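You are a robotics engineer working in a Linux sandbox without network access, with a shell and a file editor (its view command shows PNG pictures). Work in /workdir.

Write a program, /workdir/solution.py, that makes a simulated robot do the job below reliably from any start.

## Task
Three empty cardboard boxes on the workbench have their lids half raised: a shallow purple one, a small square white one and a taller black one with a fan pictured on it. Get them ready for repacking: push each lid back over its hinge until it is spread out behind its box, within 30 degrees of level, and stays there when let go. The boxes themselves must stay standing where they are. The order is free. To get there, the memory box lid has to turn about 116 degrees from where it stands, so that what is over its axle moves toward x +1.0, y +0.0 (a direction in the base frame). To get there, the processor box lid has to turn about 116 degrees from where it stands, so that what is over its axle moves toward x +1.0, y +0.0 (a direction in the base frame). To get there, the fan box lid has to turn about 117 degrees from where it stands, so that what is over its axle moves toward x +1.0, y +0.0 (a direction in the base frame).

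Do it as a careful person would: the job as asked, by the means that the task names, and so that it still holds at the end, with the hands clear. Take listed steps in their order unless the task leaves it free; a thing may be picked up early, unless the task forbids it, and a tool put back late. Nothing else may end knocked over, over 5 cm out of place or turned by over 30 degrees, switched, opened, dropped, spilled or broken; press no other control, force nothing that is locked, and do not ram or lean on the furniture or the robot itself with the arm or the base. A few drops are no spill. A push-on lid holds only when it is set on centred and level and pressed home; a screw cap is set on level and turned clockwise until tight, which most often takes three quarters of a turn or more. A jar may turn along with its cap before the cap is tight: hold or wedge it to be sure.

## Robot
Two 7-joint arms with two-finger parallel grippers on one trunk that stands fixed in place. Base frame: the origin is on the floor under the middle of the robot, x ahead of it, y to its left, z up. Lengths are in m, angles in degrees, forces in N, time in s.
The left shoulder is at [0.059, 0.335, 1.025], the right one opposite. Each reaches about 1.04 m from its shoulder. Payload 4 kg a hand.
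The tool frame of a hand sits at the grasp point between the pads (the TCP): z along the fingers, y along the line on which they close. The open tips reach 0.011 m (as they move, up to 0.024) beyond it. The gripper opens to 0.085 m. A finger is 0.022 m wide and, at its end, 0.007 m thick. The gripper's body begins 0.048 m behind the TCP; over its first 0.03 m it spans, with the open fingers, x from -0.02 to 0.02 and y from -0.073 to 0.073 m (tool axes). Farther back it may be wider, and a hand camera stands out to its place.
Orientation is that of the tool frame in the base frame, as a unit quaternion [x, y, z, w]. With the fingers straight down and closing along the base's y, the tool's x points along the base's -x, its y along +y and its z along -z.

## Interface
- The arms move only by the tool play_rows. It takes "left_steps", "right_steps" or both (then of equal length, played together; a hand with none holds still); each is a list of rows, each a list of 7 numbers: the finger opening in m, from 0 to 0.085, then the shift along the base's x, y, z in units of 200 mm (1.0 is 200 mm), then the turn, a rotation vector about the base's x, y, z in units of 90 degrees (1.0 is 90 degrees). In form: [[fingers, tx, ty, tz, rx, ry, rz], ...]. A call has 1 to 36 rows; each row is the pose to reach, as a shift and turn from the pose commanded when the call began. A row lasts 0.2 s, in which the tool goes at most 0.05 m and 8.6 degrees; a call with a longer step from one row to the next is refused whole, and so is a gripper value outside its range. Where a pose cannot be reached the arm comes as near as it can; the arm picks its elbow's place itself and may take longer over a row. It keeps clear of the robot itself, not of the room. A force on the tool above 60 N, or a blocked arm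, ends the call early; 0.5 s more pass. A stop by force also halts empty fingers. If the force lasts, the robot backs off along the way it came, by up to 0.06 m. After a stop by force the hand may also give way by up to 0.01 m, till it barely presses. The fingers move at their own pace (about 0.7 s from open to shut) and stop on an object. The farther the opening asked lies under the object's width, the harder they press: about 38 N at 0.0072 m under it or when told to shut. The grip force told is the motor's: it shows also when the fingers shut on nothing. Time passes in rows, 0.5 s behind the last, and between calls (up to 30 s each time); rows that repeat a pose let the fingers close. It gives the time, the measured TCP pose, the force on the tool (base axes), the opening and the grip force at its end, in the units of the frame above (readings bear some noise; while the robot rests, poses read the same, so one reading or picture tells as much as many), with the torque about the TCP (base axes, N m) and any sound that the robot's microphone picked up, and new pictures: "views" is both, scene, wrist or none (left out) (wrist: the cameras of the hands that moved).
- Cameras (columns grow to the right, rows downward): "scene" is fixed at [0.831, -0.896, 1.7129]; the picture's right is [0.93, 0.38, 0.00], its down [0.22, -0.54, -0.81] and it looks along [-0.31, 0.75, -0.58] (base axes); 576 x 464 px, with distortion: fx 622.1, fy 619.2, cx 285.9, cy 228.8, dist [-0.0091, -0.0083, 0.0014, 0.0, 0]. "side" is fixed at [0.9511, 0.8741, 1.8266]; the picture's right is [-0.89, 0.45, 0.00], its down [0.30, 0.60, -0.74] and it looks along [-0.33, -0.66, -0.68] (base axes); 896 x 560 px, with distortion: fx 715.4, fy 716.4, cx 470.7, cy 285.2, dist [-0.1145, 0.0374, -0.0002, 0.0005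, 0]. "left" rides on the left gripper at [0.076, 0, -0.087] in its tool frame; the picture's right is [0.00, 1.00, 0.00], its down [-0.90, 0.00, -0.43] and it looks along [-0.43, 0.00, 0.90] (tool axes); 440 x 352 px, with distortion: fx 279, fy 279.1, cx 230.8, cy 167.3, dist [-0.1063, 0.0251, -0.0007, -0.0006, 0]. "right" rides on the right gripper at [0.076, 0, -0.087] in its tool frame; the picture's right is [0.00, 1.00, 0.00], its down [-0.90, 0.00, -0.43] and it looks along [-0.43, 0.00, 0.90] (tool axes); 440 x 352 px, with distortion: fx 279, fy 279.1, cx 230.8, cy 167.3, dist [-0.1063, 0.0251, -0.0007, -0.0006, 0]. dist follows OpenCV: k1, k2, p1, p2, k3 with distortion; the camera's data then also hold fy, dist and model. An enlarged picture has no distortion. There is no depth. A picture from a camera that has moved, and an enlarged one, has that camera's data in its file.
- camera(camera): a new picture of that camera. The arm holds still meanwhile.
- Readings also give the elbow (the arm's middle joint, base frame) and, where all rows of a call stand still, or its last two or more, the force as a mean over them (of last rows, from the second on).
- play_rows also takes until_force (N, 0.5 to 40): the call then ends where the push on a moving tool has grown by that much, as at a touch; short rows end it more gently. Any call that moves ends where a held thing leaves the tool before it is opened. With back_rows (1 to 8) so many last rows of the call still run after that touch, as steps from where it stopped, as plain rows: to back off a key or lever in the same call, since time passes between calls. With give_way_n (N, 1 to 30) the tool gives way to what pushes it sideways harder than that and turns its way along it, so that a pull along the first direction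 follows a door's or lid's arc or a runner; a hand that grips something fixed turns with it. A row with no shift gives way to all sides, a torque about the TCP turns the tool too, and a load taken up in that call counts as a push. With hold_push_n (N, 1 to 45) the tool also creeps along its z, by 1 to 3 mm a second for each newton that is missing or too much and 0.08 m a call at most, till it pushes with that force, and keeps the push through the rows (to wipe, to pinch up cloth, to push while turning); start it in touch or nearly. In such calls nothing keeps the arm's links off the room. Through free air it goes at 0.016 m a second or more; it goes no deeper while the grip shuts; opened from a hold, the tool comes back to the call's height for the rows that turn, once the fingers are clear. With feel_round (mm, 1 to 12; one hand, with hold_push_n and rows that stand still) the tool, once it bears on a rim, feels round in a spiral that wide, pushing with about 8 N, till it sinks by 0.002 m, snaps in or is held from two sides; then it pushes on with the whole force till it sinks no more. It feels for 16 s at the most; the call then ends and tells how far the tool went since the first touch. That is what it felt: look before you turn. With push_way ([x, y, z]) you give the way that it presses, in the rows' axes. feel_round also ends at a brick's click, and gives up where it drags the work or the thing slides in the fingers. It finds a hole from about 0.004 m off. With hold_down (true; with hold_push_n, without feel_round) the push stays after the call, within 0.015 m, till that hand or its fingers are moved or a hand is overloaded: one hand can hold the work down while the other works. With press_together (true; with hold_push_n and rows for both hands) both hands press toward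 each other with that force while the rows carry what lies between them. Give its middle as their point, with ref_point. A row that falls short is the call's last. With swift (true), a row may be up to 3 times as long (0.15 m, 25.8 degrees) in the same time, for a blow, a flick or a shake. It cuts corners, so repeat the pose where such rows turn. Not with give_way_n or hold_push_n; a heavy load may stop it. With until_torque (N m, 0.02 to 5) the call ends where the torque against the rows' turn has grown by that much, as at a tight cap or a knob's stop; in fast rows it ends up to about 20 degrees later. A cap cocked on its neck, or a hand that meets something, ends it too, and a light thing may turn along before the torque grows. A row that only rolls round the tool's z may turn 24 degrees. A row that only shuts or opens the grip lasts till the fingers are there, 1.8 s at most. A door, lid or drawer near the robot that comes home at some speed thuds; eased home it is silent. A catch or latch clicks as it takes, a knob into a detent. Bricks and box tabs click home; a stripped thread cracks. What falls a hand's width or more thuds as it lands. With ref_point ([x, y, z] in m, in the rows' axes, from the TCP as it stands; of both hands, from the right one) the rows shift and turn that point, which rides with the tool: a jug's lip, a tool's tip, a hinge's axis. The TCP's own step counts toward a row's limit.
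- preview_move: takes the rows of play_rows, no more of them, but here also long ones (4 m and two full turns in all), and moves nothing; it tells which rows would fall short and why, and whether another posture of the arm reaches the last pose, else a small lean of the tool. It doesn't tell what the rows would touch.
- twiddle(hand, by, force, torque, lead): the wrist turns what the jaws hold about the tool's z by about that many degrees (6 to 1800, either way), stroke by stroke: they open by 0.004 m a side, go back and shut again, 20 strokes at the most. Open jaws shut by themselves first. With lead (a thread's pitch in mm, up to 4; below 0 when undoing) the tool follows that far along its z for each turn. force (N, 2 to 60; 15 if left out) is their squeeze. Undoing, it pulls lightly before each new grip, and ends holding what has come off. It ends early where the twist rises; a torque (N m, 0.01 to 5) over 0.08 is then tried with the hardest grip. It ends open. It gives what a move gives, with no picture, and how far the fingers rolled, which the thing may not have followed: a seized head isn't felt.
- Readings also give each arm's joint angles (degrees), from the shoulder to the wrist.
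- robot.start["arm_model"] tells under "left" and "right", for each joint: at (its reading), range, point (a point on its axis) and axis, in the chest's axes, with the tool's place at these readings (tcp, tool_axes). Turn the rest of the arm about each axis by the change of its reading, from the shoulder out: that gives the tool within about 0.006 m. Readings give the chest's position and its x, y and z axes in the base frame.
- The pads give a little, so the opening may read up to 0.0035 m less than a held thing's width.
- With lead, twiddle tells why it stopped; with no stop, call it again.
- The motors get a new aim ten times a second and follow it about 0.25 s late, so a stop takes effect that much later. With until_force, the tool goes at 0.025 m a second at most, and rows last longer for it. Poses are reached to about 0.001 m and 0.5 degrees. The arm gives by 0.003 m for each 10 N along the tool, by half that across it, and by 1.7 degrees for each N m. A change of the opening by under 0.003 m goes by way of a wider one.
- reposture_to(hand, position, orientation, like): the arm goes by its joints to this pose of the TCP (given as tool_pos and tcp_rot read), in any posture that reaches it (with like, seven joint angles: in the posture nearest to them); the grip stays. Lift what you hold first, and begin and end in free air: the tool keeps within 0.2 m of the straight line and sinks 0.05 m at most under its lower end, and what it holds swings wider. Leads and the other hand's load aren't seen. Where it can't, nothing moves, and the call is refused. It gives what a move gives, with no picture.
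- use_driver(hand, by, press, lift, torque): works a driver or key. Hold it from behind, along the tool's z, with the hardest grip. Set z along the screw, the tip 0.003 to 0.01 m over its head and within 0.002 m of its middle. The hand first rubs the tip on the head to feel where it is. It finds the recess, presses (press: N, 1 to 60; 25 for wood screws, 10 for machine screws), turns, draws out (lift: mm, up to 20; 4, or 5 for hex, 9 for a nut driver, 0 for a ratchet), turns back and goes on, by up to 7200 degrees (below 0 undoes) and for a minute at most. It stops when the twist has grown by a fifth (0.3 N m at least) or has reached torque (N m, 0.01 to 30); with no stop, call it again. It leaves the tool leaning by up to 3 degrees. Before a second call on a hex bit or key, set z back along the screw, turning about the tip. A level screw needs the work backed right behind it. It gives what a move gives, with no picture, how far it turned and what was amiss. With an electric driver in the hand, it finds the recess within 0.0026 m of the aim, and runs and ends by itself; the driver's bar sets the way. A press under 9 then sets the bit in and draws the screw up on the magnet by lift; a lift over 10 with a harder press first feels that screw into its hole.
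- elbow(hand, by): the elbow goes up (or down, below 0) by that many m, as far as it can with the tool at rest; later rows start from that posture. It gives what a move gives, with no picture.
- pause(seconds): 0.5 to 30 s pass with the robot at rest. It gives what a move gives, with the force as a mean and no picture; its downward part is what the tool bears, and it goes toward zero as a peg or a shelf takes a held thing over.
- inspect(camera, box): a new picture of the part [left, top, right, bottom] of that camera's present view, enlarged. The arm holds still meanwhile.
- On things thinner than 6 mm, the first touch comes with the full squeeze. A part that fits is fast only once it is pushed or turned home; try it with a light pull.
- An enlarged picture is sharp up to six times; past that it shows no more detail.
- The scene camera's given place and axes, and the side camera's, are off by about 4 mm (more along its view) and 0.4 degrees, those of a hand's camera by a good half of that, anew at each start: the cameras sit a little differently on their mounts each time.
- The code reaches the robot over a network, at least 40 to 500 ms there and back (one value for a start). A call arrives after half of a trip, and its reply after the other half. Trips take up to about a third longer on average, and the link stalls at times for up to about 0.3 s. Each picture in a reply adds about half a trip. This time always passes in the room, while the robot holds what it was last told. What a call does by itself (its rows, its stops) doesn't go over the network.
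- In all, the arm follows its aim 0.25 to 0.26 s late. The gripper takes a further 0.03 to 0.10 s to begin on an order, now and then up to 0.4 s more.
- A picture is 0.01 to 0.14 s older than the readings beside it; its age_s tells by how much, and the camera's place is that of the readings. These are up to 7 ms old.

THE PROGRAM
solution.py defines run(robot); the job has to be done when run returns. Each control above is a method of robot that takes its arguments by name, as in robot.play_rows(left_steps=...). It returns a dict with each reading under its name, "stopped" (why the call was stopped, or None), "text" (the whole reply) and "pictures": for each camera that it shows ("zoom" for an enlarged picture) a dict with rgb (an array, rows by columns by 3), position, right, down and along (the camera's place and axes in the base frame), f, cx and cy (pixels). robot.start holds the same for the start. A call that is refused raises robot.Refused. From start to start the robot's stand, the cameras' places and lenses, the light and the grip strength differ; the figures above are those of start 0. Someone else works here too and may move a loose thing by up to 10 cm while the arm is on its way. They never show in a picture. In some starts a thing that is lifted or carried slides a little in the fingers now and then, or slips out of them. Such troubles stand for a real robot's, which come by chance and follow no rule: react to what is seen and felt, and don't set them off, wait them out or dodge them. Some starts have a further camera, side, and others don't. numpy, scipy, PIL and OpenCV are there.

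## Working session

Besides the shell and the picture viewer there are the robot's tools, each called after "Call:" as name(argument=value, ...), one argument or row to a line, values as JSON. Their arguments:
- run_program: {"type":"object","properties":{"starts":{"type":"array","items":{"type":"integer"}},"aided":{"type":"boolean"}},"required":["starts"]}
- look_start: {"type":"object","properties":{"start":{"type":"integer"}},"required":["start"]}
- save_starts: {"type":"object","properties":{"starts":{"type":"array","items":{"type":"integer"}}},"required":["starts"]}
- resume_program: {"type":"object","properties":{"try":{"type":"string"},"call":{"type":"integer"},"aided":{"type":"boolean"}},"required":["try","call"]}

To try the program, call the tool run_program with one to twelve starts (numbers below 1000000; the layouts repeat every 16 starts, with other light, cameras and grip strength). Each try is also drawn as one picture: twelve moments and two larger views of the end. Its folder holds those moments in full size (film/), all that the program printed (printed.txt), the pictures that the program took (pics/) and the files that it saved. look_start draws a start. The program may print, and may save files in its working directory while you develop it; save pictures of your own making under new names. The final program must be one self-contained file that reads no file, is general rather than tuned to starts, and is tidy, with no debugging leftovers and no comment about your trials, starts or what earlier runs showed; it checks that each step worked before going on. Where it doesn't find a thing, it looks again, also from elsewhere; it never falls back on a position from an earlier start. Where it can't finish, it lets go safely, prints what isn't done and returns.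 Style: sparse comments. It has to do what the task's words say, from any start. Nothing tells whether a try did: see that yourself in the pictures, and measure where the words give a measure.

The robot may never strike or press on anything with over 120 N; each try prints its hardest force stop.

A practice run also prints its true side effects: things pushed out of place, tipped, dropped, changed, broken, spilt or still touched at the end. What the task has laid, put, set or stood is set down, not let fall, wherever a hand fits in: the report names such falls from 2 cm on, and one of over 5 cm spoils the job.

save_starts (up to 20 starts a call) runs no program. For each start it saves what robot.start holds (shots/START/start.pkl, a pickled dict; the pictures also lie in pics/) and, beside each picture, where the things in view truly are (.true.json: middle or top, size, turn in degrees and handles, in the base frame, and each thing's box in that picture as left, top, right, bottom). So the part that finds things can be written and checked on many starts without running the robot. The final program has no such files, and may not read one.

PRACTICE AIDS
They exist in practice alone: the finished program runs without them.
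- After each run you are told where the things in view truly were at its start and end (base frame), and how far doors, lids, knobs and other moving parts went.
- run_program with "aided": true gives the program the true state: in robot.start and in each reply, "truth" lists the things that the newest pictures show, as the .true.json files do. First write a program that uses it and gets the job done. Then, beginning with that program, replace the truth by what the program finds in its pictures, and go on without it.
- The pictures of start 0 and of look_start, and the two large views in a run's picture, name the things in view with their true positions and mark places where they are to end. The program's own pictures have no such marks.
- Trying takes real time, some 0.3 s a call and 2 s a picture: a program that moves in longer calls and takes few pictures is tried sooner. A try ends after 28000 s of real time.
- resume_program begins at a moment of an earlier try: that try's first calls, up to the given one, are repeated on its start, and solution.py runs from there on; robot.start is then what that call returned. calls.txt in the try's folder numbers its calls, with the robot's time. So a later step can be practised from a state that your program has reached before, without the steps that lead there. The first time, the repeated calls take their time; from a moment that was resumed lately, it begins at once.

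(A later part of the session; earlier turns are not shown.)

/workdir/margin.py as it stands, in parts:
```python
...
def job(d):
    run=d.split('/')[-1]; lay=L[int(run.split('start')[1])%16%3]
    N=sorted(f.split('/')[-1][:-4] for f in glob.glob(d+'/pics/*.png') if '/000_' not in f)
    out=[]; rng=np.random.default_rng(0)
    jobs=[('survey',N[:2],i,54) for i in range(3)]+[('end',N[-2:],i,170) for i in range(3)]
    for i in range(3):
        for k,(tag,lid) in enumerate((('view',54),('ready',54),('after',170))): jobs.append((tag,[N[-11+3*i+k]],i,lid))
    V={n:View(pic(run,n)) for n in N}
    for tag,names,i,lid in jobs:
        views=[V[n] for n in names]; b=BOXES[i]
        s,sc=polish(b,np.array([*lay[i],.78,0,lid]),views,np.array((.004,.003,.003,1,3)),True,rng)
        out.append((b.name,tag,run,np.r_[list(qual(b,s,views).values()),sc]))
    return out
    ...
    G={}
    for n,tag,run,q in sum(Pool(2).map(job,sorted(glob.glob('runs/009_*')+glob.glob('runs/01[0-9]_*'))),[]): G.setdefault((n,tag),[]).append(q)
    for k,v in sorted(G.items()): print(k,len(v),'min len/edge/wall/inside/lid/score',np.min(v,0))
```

View /workdir/runs/010_start850010/film.png

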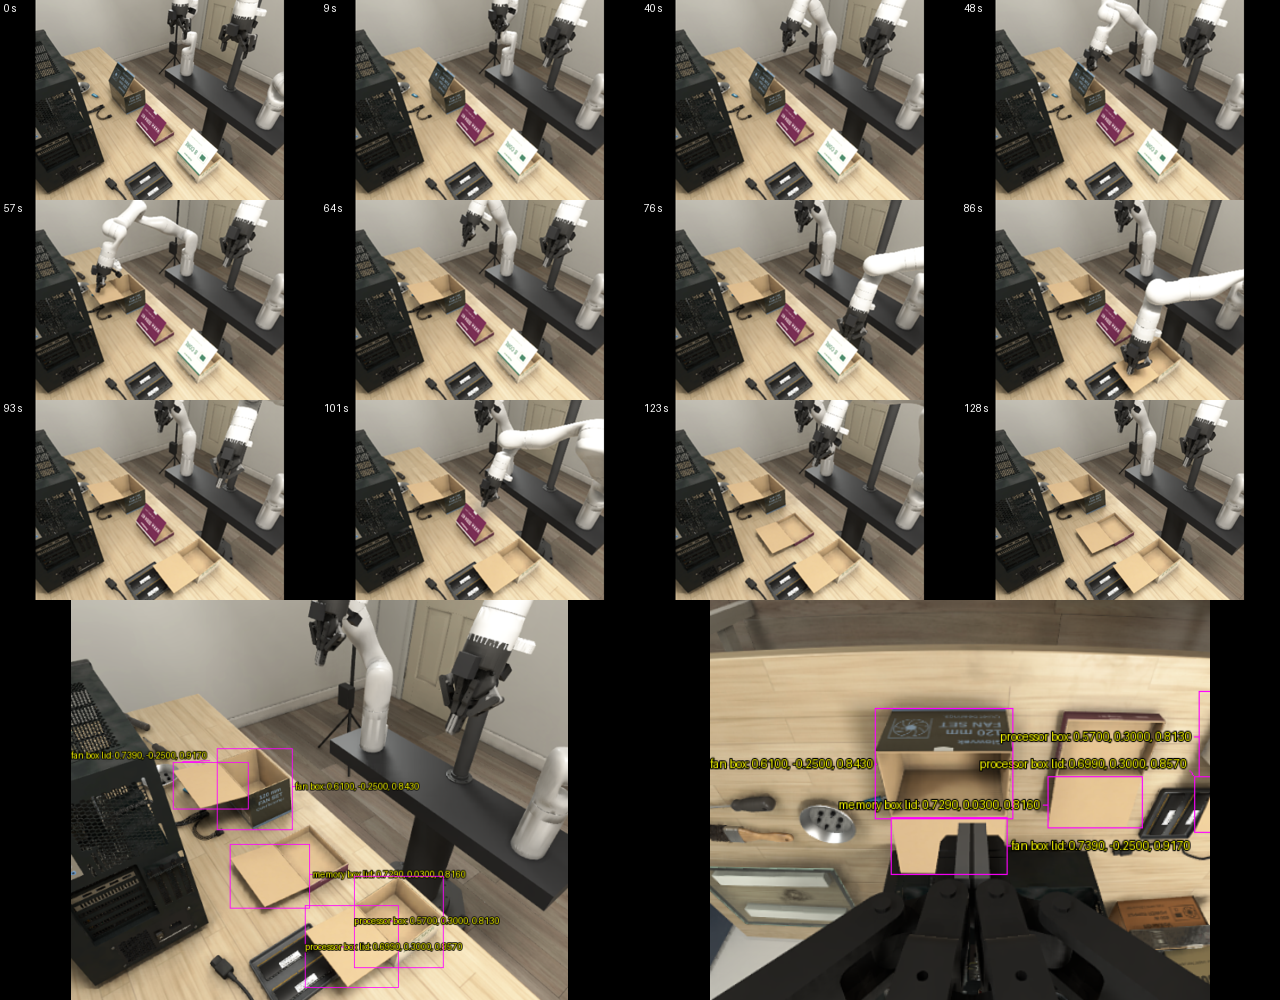

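```bash
cd /workdir && sed -i "s/lay=L\[int(run.split('start')\[1\])%16%3\]/k=int(run.split('start')[1])%16; lay=L[1 if k==12 else k%3]/; s/runs\/01\[0-9\]_/runs\/010_/" margin.py && python3 margin.py
```

```text
('fan', 'after') 20 min len/edge/wall/inside/lid/score [651.     0.66   0.91   1.     0.79 391.92]
('fan', 'end') 20 min len/edge/wall/inside/lid/score [680.     0.65   0.95   1.     1.   392.7 ]
('fan', 'ready') 20 min len/edge/wall/inside/lid/score [760.     0.65   0.85   1.     1.   505.06]
('fan', 'survey') 20 min len/edge/wall/inside/lid/score [677.     0.64   0.96   1.     1.   366.42]
('fan', 'view') 20 min len/edge/wall/inside/lid/score [638.     0.68   0.89   0.99   1.   431.75]
('memory', 'after') 20 min len/edge/wall/inside/lid/score [529.     0.69   1.     1.     1.   320.28]
('memory', 'end') 20 min len/edge/wall/inside/lid/score [774.     0.61   0.82   1.     0.99 409.84]
('memory', 'ready') 20 min len/edge/wall/inside/lid/score [743.     0.68   1.     1.     1.   524.91]
('memory', 'survey') 20 min len/edge/wall/inside/lid/score [780.     0.59   0.81   0.81   0.08 330.72]
('memory', 'view') 20 min len/edge/wall/inside/lid/score [535.     0.69   1.     1.     0.98 395.53]
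('processor', 'after') 20 min len/edge/wall/inside/lid/score [598.     0.63   0.95   1.     1.   314.13]
('processor', 'end') 20 min len/edge/wall/inside/lid/score [432.     0.63   0.96   1.     0.97 247.76]
('processor', 'ready') 20 min len/edge/wall/inside/lid/score [649.     0.6    0.95   1.     1.   372.95]
('processor', 'survey') 20 min len/edge/wall/inside/lid/score [433.     0.58   0.93   1.     0.   194.87]
('processor', 'view') 20 min len/edge/wall/inside/lid/score [572.     0.55   0.94   1.     1.   311.13]
```

Call:
run_program(
  starts=[5004,16013,32014,64015,96012,160013,320014,640015,700001,910003,123456,654321],
)

```text
start 5004: the program ran to its end; ended at 124 s after 40 calls; force stops 0; side effects: none; picture: runs/011_start5004/film.png
truly, at the start (base frame, m): memory box lid middle [0.636, 0.03, 0.857], turned to 54.2 degrees (shut 0.0, open 170.0); processor box lid middle [0.598, 0.3, 0.9], turned to 53.9 degrees (shut 0.0, open 170.0); fan box lid middle [0.637, -0.25, 0.96], turned to 53.0 degrees (shut 0.0, open 170.0); processor box middle [0.57, 0.3, 0.813], turned -90.0 degrees; memory box middle [0.61, 0.03, 0.793], turned -90.0 degrees
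truly, at the end (base frame, m): memory box lid middle [0.729, 0.03, 0.816], turned to 170.0 degrees (shut 0.0, open 170.0); processor box lid middle [0.7, 0.3, 0.857], turned to 170.0 degrees (shut 0.0, open 170.0); fan box lid middle [0.739, -0.25, 0.917], turned to 170.0 degrees (shut 0.0, open 170.0); fan box middle [0.61, -0.25, 0.843], turned -90.0 degrees; processor box middle [0.571, 0.3, 0.813], turned -90.0 degrees
truly, parts that move: memory box lid turns from 0 (shut) to 170 (open) degrees: 54.2 at the start, 54.2 to 170 on the way, 170 at the end; processor box lid turns from 0 (shut) to 170 (open) degrees: 53.9 at the start, 53.9 to 170 on the way, 170 at the end; fan box lid turns from 0 (shut) to 170 (open) degrees: 53 at the start, 53 to 170 on the way, 170 at the end; spare plug latch turns from 0 (shut) to 14 (open) degrees: -0 at the start, -0 to -0 on the way, -0 at the end; six-pin plug latch turns from 0 (shut) to 14 (open) degrees: -0 at the start, -0 to -0 on the way, -0 at the end; power supply switch turns from -12 (shut) to 12 (open) degrees: -12 at the start, -12 to -12 on the way, -12 at the end

start 16013: the program ran to its end; ended at 127 s after 39 calls; force stops 0; side effects: none; picture: runs/011_start16013/film.png
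truly, at the start (base frame, m): memory box lid middle [0.586, 0.03, 0.857], turned to 54.2 degrees (shut 0.0, open 170.0); processor box lid middle [0.548, 0.3, 0.9], turned to 53.9 degrees (shut 0.0, open 170.0); fan box lid middle [0.587, -0.25, 0.96], turned to 53.0 degrees (shut 0.0, open 170.0); fan box middle [0.56, -0.25, 0.843], turned -90.0 degrees
truly, at the end (base frame, m): memory box lid middle [0.679, 0.03, 0.816], turned to 170.0 degrees (shut 0.0, open 170.0); processor box lid middle [0.649, 0.3, 0.857], turned to 170.0 degrees (shut 0.0, open 170.0); fan box lid middle [0.689, -0.25, 0.917], turned to 170.0 degrees (shut 0.0, open 170.0); fan box middle [0.56, -0.25, 0.843], turned -90.0 degrees; processor box middle [0.52, 0.3, 0.813], turned -90.0 degrees
truly, parts that move: memory box lid turns from 0 (shut) to 170 (open) degrees: 54.2 at the start, 54.2 to 170 on the way, 170 at the end; processor box lid turns from 0 (shut) to 170 (open) degrees: 53.9 at the start, 53.9 to 170 on the way, 170 at the end; fan box lid turns from 0 (shut) to 170 (open) degrees: 53 at the start, 53 to 170 on the way, 170 at the end; spare plug latch turns from 0 (shut) to 14 (open) degrees: -0 at the start, -0 to -0 on the way, -0 at the end; power supply switch turns from -12 (shut) to 12 (open) degrees: -12 at the start, -12 to -12 on the way, -12 at the end

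start 32014: the program ran to its end; ended at 129 s after 39 calls; force stops 0; side effects: none; picture: runs/011_start32014/film.png
truly, at the start (base frame, m): memory box lid middle [0.586, 0.03, 0.857], turned to 54.2 degrees (shut 0.0, open 170.0); processor box lid middle [0.548, 0.3, 0.9], turned to 53.9 degrees (shut 0.0, open 170.0); fan box lid middle [0.587, -0.25, 0.96], turned to 53.0 degrees (shut 0.0, open 170.0); fan box middle [0.56, -0.25, 0.843], turned -90.0 degrees
truly, at the end (base frame, m): memory box lid middle [0.679, 0.03, 0.816], turned to 170.0 degrees (shut 0.0, open 170.0); processor box lid middle [0.649, 0.3, 0.857], turned to 170.0 degrees (shut 0.0, open 170.0); fan box lid middle [0.689, -0.25, 0.917], turned to 170.0 degrees (shut 0.0, open 170.0); fan box middle [0.56, -0.25, 0.843], turned -90.0 degrees; processor box middle [0.52, 0.3, 0.813], turned -90.0 degrees
truly, parts that move: memory box lid turns from 0 (shut) to 170 (open) degrees: 54.2 at the start, 54.2 to 170 on the way, 170 at the end; processor box lid turns from 0 (shut) to 170 (open) degrees: 53.9 at the start, 53.9 to 170 on the way, 170 at the end; fan box lid turns from 0 (shut) to 170 (open) degrees: 53 at the start, 53 to 170 on the way, 170 at the end; spare plug latch turns from 0 (shut) to 14 (open) degrees: -0 at the start, -0 to -0 on the way, -0 at the end; power supply switch turns from -12 (shut) to 12 (open) degrees: -12 at the start, -12 to -12 on the way, -12 at the end

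start 64015: the program ran to its end; ended at 126 s after 39 calls; force stops 0; side effects: none; picture: runs/011_start64015/film.png
truly, at the start (base frame, m): memory box lid middle [0.586, 0.03, 0.857], turned to 54.2 degrees (shut 0.0, open 170.0); processor box lid middle [0.548, 0.3, 0.9], turned to 53.9 degrees (shut 0.0, open 170.0); fan box lid middle [0.587, -0.25, 0.96], turned to 53.0 degrees (shut 0.0, open 170.0); fan box middle [0.56, -0.25, 0.843], turned -90.0 degrees
truly, at the end (base frame, m): memory box lid middle [0.679, 0.03, 0.816], turned to 170.0 degrees (shut 0.0, open 170.0); processor box lid middle [0.649, 0.3, 0.857], turned to 170.0 degrees (shut 0.0, open 170.0); fan box lid middle [0.689, -0.25, 0.917], turned to 170.0 degrees (shut 0.0, open 170.0); fan box middle [0.56, -0.25, 0.843], turned -90.0 degrees; processor box middle [0.52, 0.3, 0.813], turned -90.0 degrees
truly, parts that move: memory box lid turns from 0 (shut) to 170 (open) degrees: 54.2 at the start, 54.2 to 170 on the way, 170 at the end; processor box lid turns from 0 (shut) to 170 (open) degrees: 53.9 at the start, 53.9 to 170 on the way, 170 at the end; fan box lid turns from 0 (shut) to 170 (open) degrees: 53 at the start, 53 to 170 on the way, 170 at the end; spare plug latch turns from 0 (shut) to 14 (open) degrees: -0 at the start, -0 to -0 on the way, -0 at the end; six-pin plug latch turns from 0 (shut) to 14 (open) degrees: -0 at the start, -0 to -0 on the way, -0 at the end; power supply switch turns from -12 (shut) to 12 (open) degrees: -12 at the start, -12 to -12 on the way, -12 at the end

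start 96012: the program ran to its end; ended at 140 s after 39 calls; force stops 0; side effects: none; picture: runs/011_start96012/film.png
truly, at the start (base frame, m): memory box lid middle [0.636, 0.03, 0.857], turned to 54.2 degrees (shut 0.0, open 170.0); processor box lid middle [0.598, 0.3, 0.9], turned to 53.9 degrees (shut 0.0, open 170.0); fan box lid middle [0.637, -0.25, 0.96], turned to 53.0 degrees (shut 0.0, open 170.0); processor box middle [0.57, 0.3, 0.813], turned -90.0 degrees; memory box middle [0.61, 0.03, 0.793], turned -90.0 degrees; fan box middle [0.61, -0.25, 0.843], turned -90.0 degrees
truly, at the end (base frame, m): memory box lid middle [0.729, 0.03, 0.816], turned to 170.0 degrees (shut 0.0, open 170.0); processor box lid middle [0.699, 0.3, 0.857], turned to 170.0 degrees (shut 0.0, open 170.0); fan box lid middle [0.739, -0.25, 0.917], turned to 170.0 degrees (shut 0.0, open 170.0); fan box middle [0.61, -0.25, 0.843], turned -90.0 degrees; processor box middle [0.57, 0.3, 0.813], turned -90.0 degrees
truly, parts that move: memory box lid turns from 0 (shut) to 170 (open) degrees: 54.2 at the start, 54.2 to 170 on the way, 170 at the end; processor box lid turns from 0 (shut) to 170 (open) degrees: 53.9 at the start, 53.9 to 170 on the way, 170 at the end; fan box lid turns from 0 (shut) to 170 (open) degrees: 53 at the start, 53 to 170 on the way, 170 at the end; spare plug latch turns from 0 (shut) to 14 (open) degrees: -0 at the start, -0 to -0 on the way, -0 at the end; six-pin plug latch turns from 0 (shut) to 14 (open) degrees: -0 at the start, -0 to -0 on the way, -0 at the end; power supply switch turns from -12 (shut) to 12 (open) degrees: -12 at the start, -12 to -12 on the way, -12 at the end

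start 160013: the program ran to its end; ended at 126 s after 39 calls; force stops 0; side effects: none; picture: runs/011_start160013/film.png
truly, at the start (base frame, m): memory box lid middle [0.586, 0.03, 0.857], turned to 54.2 degrees (shut 0.0, open 170.0); processor box lid middle [0.548, 0.3, 0.9], turned to 53.9 degrees (shut 0.0, open 170.0); fan box lid middle [0.587, -0.25, 0.96], turned to 53.0 degrees (shut 0.0, open 170.0); fan box middle [0.56, -0.25, 0.843], turned -90.0 degrees; processor box middle [0.52, 0.3, 0.813], turned -90.0 degrees
truly, at the end (base frame, m): memory box lid middle [0.679, 0.03, 0.816], turned to 170.0 degrees (shut 0.0, open 170.0); processor box lid middle [0.649, 0.3, 0.857], turned to 170.0 degrees (shut 0.0, open 170.0); fan box lid middle [0.689, -0.25, 0.917], turned to 170.0 degrees (shut 0.0, open 170.0); fan box middle [0.56, -0.25, 0.843], turned -90.0 degrees; processor box middle [0.52, 0.3, 0.813], turned -90.0 degrees
truly, parts that move: memory box lid turns from 0 (shut) to 170 (open) degrees: 54.2 at the start, 54.2 to 170 on the way, 170 at the end; processor box lid turns from 0 (shut) to 170 (open) degrees: 53.9 at the start, 53.9 to 170 on the way, 170 at the end; fan box lid turns from 0 (shut) to 170 (open) degrees: 53 at the start, 53 to 170 on the way, 170 at the end; spare plug latch turns from 0 (shut) to 14 (open) degrees: -0 at the start, -0 to -0 on the way, -0 at the end

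start 320014: the program ran to its end; ended at 136 s after 40 calls; force stops 0; side effects: none; picture: runs/011_start320014/film.png
truly, at the start (base frame, m): memory box lid middle [0.586, 0.03, 0.857], turned to 54.2 degrees (shut 0.0, open 170.0); processor box lid middle [0.548, 0.3, 0.9], turned to 53.9 degrees (shut 0.0, open 170.0); fan box lid middle [0.587, -0.25, 0.96], turned to 53.0 degrees (shut 0.0, open 170.0)
truly, at the end (base frame, m): memory box lid middle [0.679, 0.03, 0.816], turned to 170.0 degrees (shut 0.0, open 170.0); processor box lid middle [0.649, 0.3, 0.857], turned to 170.0 degrees (shut 0.0, open 170.0); fan box lid middle [0.689, -0.25, 0.917], turned to 170.0 degrees (shut 0.0, open 170.0); fan box middle [0.56, -0.25, 0.843], turned -90.0 degrees; processor box middle [0.52, 0.3, 0.813], turned -90.0 degrees
truly, parts that move: memory box lid turns from 0 (shut) to 170 (open) degrees: 54.2 at the start, 54.2 to 170 on the way, 170 at the end; processor box lid turns from 0 (shut) to 170 (open) degrees: 53.9 at the start, 53.9 to 170 on the way, 170 at the end; fan box lid turns from 0 (shut) to 170 (open) degrees: 53 at the start, 53 to 170 on the way, 170 at the end; spare plug latch turns from 0 (shut) to 14 (open) degrees: -0 at the start, -0 to -0 on the way, -0 at the end; power supply switch turns from -12 (shut) to 12 (open) degrees: -12 at the start, -12 to -12 on the way, -12 at the end

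start 640015: the program ran to its end; ended at 129 s after 39 calls; force stops 0; side effects: none; picture: runs/011_start640015/film.png
truly, at the start (base frame, m): memory box lid middle [0.586, 0.03, 0.857], turned to 54.2 degrees (shut 0.0, open 170.0); processor box lid middle [0.548, 0.3, 0.9], turned to 53.9 degrees (shut 0.0, open 170.0); fan box lid middle [0.587, -0.25, 0.96], turned to 53.0 degrees (shut 0.0, open 170.0); fan box middle [0.56, -0.25, 0.843], turned -90.0 degrees
truly, at the end (base frame, m): memory box lid middle [0.679, 0.03, 0.816], turned to 170.0 degrees (shut 0.0, open 170.0); processor box lid middle [0.649, 0.3, 0.857], turned to 170.0 degrees (shut 0.0, open 170.0); fan box lid middle [0.689, -0.25, 0.917], turned to 170.0 degrees (shut 0.0, open 170.0); fan box middle [0.56, -0.25, 0.843], turned -90.0 degrees; processor box middle [0.52, 0.3, 0.813], turned -90.0 degrees
truly, parts that move: memory box lid turns from 0 (shut) to 170 (open) degrees: 54.2 at the start, 54.2 to 170 on the way, 170 at the end; processor box lid turns from 0 (shut) to 170 (open) degrees: 53.9 at the start, 53.9 to 170 on the way, 170 at the end; fan box lid turns from 0 (shut) to 170 (open) degrees: 53 at the start, 53 to 170 on the way, 170 at the end; spare plug latch turns from 0 (shut) to 14 (open) degrees: -0 at the start, -0 to -0 on the way, -0 at the end; six-pin plug latch turns from 0 (shut) to 14 (open) degrees: -0 at the start, -0 to -0 on the way, -0 at the end; power supply switch turns from -12 (shut) to 12 (open) degrees: -12 at the start, -12 to -12 on the way, -12 at the end

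start 700001: the program ran to its end; ended at 132 s after 39 calls; force stops 0; side effects: none; picture: runs/011_start700001/film.png
truly, at the start (base frame, m): memory box lid middle [0.636, 0.03, 0.857], turned to 54.2 degrees (shut 0.0, open 170.0); processor box lid middle [0.598, 0.3, 0.9], turned to 53.9 degrees (shut 0.0, open 170.0); fan box lid middle [0.637, -0.25, 0.96], turned to 53.0 degrees (shut 0.0, open 170.0); fan box middle [0.61, -0.25, 0.843], turned -90.0 degrees; memory box middle [0.61, 0.03, 0.793], turned -90.0 degrees
truly, at the end (base frame, m): memory box lid middle [0.729, 0.03, 0.816], turned to 170.0 degrees (shut 0.0, open 170.0); processor box lid middle [0.699, 0.3, 0.857], turned to 170.0 degrees (shut 0.0, open 170.0); fan box lid middle [0.739, -0.25, 0.917], turned to 170.0 degrees (shut 0.0, open 170.0); fan box middle [0.61, -0.25, 0.843], turned -90.0 degrees; processor box middle [0.57, 0.3, 0.813], turned -90.0 degrees
truly, parts that move: memory box lid turns from 0 (shut) to 170 (open) degrees: 54.2 at the start, 54.2 to 170 on the way, 170 at the end; processor box lid turns from 0 (shut) to 170 (open) degrees: 53.9 at the start, 53.9 to 170 on the way, 170 at the end; fan box lid turns from 0 (shut) to 170 (open) degrees: 53 at the start, 53 to 170 on the way, 170 at the end; spare plug latch turns from 0 (shut) to 14 (open) degrees: -0 at the start, -0 to -0 on the way, -0 at the end; six-pin plug latch turns from 0 (shut) to 14 (open) degrees: -0 at the start, -0 to -0 on the way, -0 at the end; power supply switch turns from -12 (shut) to 12 (open) degrees: -12 at the start, -12 to -12 on the way, -12 at the end

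start 910003: the program ran to its end; ended at 120 s after 39 calls; force stops 0; side effects: none; picture: runs/011_start910003/film.png
truly, at the start (base frame, m): memory box lid middle [0.586, 0.08, 0.857], turned to 54.2 degrees (shut 0.0, open 170.0); processor box lid middle [0.548, 0.35, 0.9], turned to 53.9 degrees (shut 0.0, open 170.0); fan box lid middle [0.587, -0.2, 0.96], turned to 53.0 degrees (shut 0.0, open 170.0); fan box middle [0.56, -0.2, 0.843], turned -90.0 degrees; processor box middle [0.52, 0.35, 0.813], turned -90.0 degrees; memory box middle [0.56, 0.08, 0.793], turned -90.0 degrees; spare plug latch middle [0.71, -0.146, 0.792], turned to -0.0 degrees (shut 0.0, open 14.0); spare eight-pin plug middle [0.708, -0.146, 0.785], turned -90.0 degrees
truly, at the end (base frame, m): memory box lid middle [0.679, 0.08, 0.816], turned to 170.0 degrees (shut 0.0, open 170.0); processor box lid middle [0.649, 0.35, 0.857], turned to 170.0 degrees (shut 0.0, open 170.0); fan box lid middle [0.689, -0.2, 0.917], turned to 170.0 degrees (shut 0.0, open 170.0); fan box middle [0.56, -0.2, 0.843], turned -90.0 degrees; processor box middle [0.52, 0.35, 0.813], turned -90.0 degrees
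truly, parts that move: memory box lid turns from 0 (shut) to 170 (open) degrees: 54.2 at the start, 54.2 to 170 on the way, 170 at the end; processor box lid turns from 0 (shut) to 170 (open) degrees: 53.9 at the start, 53.9 to 170 on the way, 170 at the end; fan box lid turns from 0 (shut) to 170 (open) degrees: 53 at the start, 53 to 170 on the way, 170 at the end; spare plug latch turns from 0 (shut) to 14 (open) degrees: -0 at the start, -0 to -0 on the way, -0 at the end; six-pin plug latch turns from 0 (shut) to 14 (open) degrees: -0 at the start, -0 to -0 on the way, -0 at the end; power supply switch turns from -12 (shut) to 12 (open) degrees: -12 at the start, -12 to -12 on the way, -12 at the end

start 123456: the program ran to its end; ended at 123 s after 39 calls; force stops 0; side effects: none; picture: runs/011_start123456/film.png
truly, at the start (base frame, m): memory box lid middle [0.586, 0.08, 0.857], turned to 54.2 degrees (shut 0.0, open 170.0); processor box lid middle [0.548, 0.35, 0.9], turned to 53.9 degrees (shut 0.0, open 170.0); fan box lid middle [0.587, -0.2, 0.96], turned to 53.0 degrees (shut 0.0, open 170.0); processor box middle [0.52, 0.35, 0.813], turned -90.0 degrees; fan box middle [0.56, -0.2, 0.843], turned -90.0 degrees; memory box middle [0.56, 0.08, 0.793], turned -90.0 degrees
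truly, at the end (base frame, m): memory box lid middle [0.679, 0.08, 0.816], turned to 170.0 degrees (shut 0.0, open 170.0); processor box lid middle [0.649, 0.35, 0.857], turned to 170.0 degrees (shut 0.0, open 170.0); fan box lid middle [0.689, -0.2, 0.917], turned to 170.0 degrees (shut 0.0, open 170.0); fan box middle [0.56, -0.2, 0.843], turned -90.0 degrees; processor box middle [0.52, 0.35, 0.813], turned -90.0 degrees
truly, parts that move: memory box lid turns from 0 (shut) to 170 (open) degrees: 54.2 at the start, 54.2 to 170 on the way, 170 at the end; processor box lid turns from 0 (shut) to 170 (open) degrees: 53.9 at the start, 53.9 to 170 on the way, 170 at the end; fan box lid turns from 0 (shut) to 170 (open) degrees: 53 at the start, 53 to 170 on the way, 170 at the end; spare plug latch turns from 0 (shut) to 14 (open) degrees: -0 at the start, -0 to -0 on the way, -0 at the end; six-pin plug latch turns from 0 (shut) to 14 (open) degrees: -0 at the start, -0 to -0 on the way, -0 at the end; power supply switch turns from -12 (shut) to 12 (open) degrees: -12 at the start, -12 to -12 on the way, -12 at the end

start 654321: the program ran to its end; ended at 121 s after 39 calls; force stops 0; side effects: none; picture: runs/011_start654321/film.png
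truly, at the start (base frame, m): memory box lid middle [0.636, 0.03, 0.857], turned to 54.2 degrees (shut 0.0, open 170.0); processor box lid middle [0.598, 0.3, 0.9], turned to 53.9 degrees (shut 0.0, open 170.0); fan box lid middle [0.637, -0.25, 0.96], turned to 53.0 degrees (shut 0.0, open 170.0); fan box middle [0.61, -0.25, 0.843], turned -90.0 degrees; memory box middle [0.61, 0.03, 0.793], turned -90.0 degrees
truly, at the end (base frame, m): memory box lid middle [0.729, 0.03, 0.816], turned to 170.0 degrees (shut 0.0, open 170.0); processor box lid middle [0.699, 0.3, 0.857], turned to 170.0 degrees (shut 0.0, open 170.0); fan box lid middle [0.739, -0.25, 0.917], turned to 170.0 degrees (shut 0.0, open 170.0); fan box middle [0.61, -0.25, 0.843], turned -90.0 degrees; processor box middle [0.57, 0.3, 0.813], turned -90.0 degrees
truly, parts that move: memory box lid turns from 0 (shut) to 170 (open) degrees: 54.2 at the start, 54.2 to 170 on the way, 170 at the end; processor box lid turns from 0 (shut) to 170 (open) degrees: 53.9 at the start, 53.9 to 170 on the way, 170 at the end; fan box lid turns from 0 (shut) to 170 (open) degrees: 53 at the start, 53 to 170 on the way, 170 at the end; spare plug latch turns from 0 (shut) to 14 (open) degrees: -0 at the start, -0 to -0 on the way, -0 at the end; power supply switch turns from -12 (shut) to 12 (open) degrees: -12 at the start, -12 to -12 on the way, -12 at the end
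```

```bash
cd /workdir && cmp solution.py runs/011_start654321/solution.py && echo same; grep -nE "DBG|open\(|pickle|truth|imwrite" solution.py; grep -n "#" solution.py; grep -n "print" solution.py; cat runs/011_*/printed.txt | wc -c; wc -l solution.py
```

```text
same
22:# Tallest first, so that no high lid stands beside the hand at the lower ones.
30:# A box's state: the middle of its foot, its yaw, and its lid's angle (0 is shut, 180 level behind).
75:        # The shut fingers hide part of the picture; their links serve as a neutral grey.
214:        # A lid that is shut or seen edge-on has no outline but the body's, which is counted already.
335:        # Heading outward of the line from the shoulder keeps the last joint off its limit.
496:        print(f"The robot refused a call: {refusal}")
499:            print(f"Not done: the {box.name} box's lid was not seen spread out.")
0
499 solution.py
```

View /workdir/runs/011_start123456/film.png

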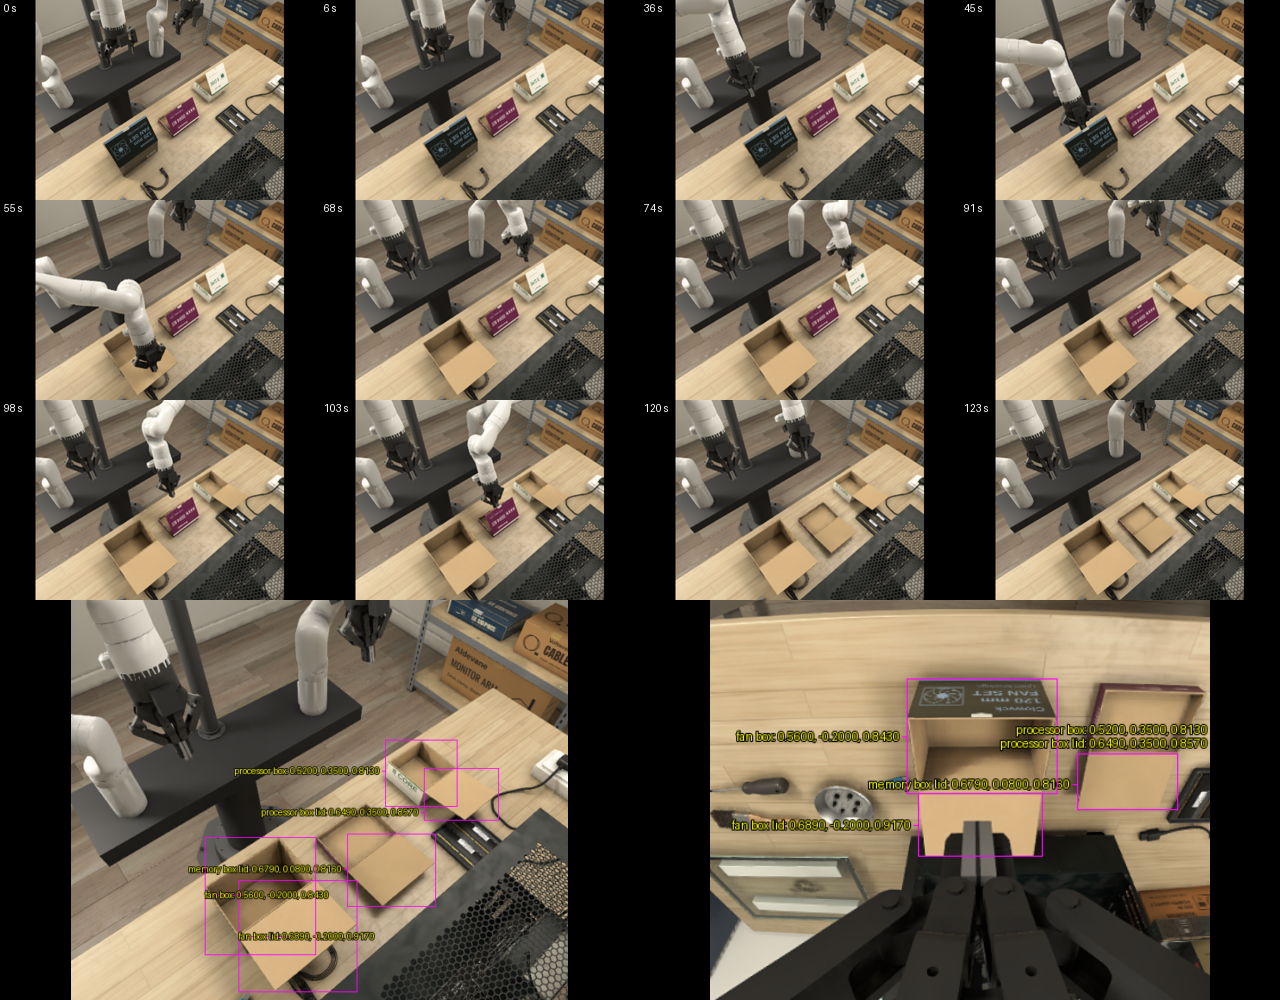

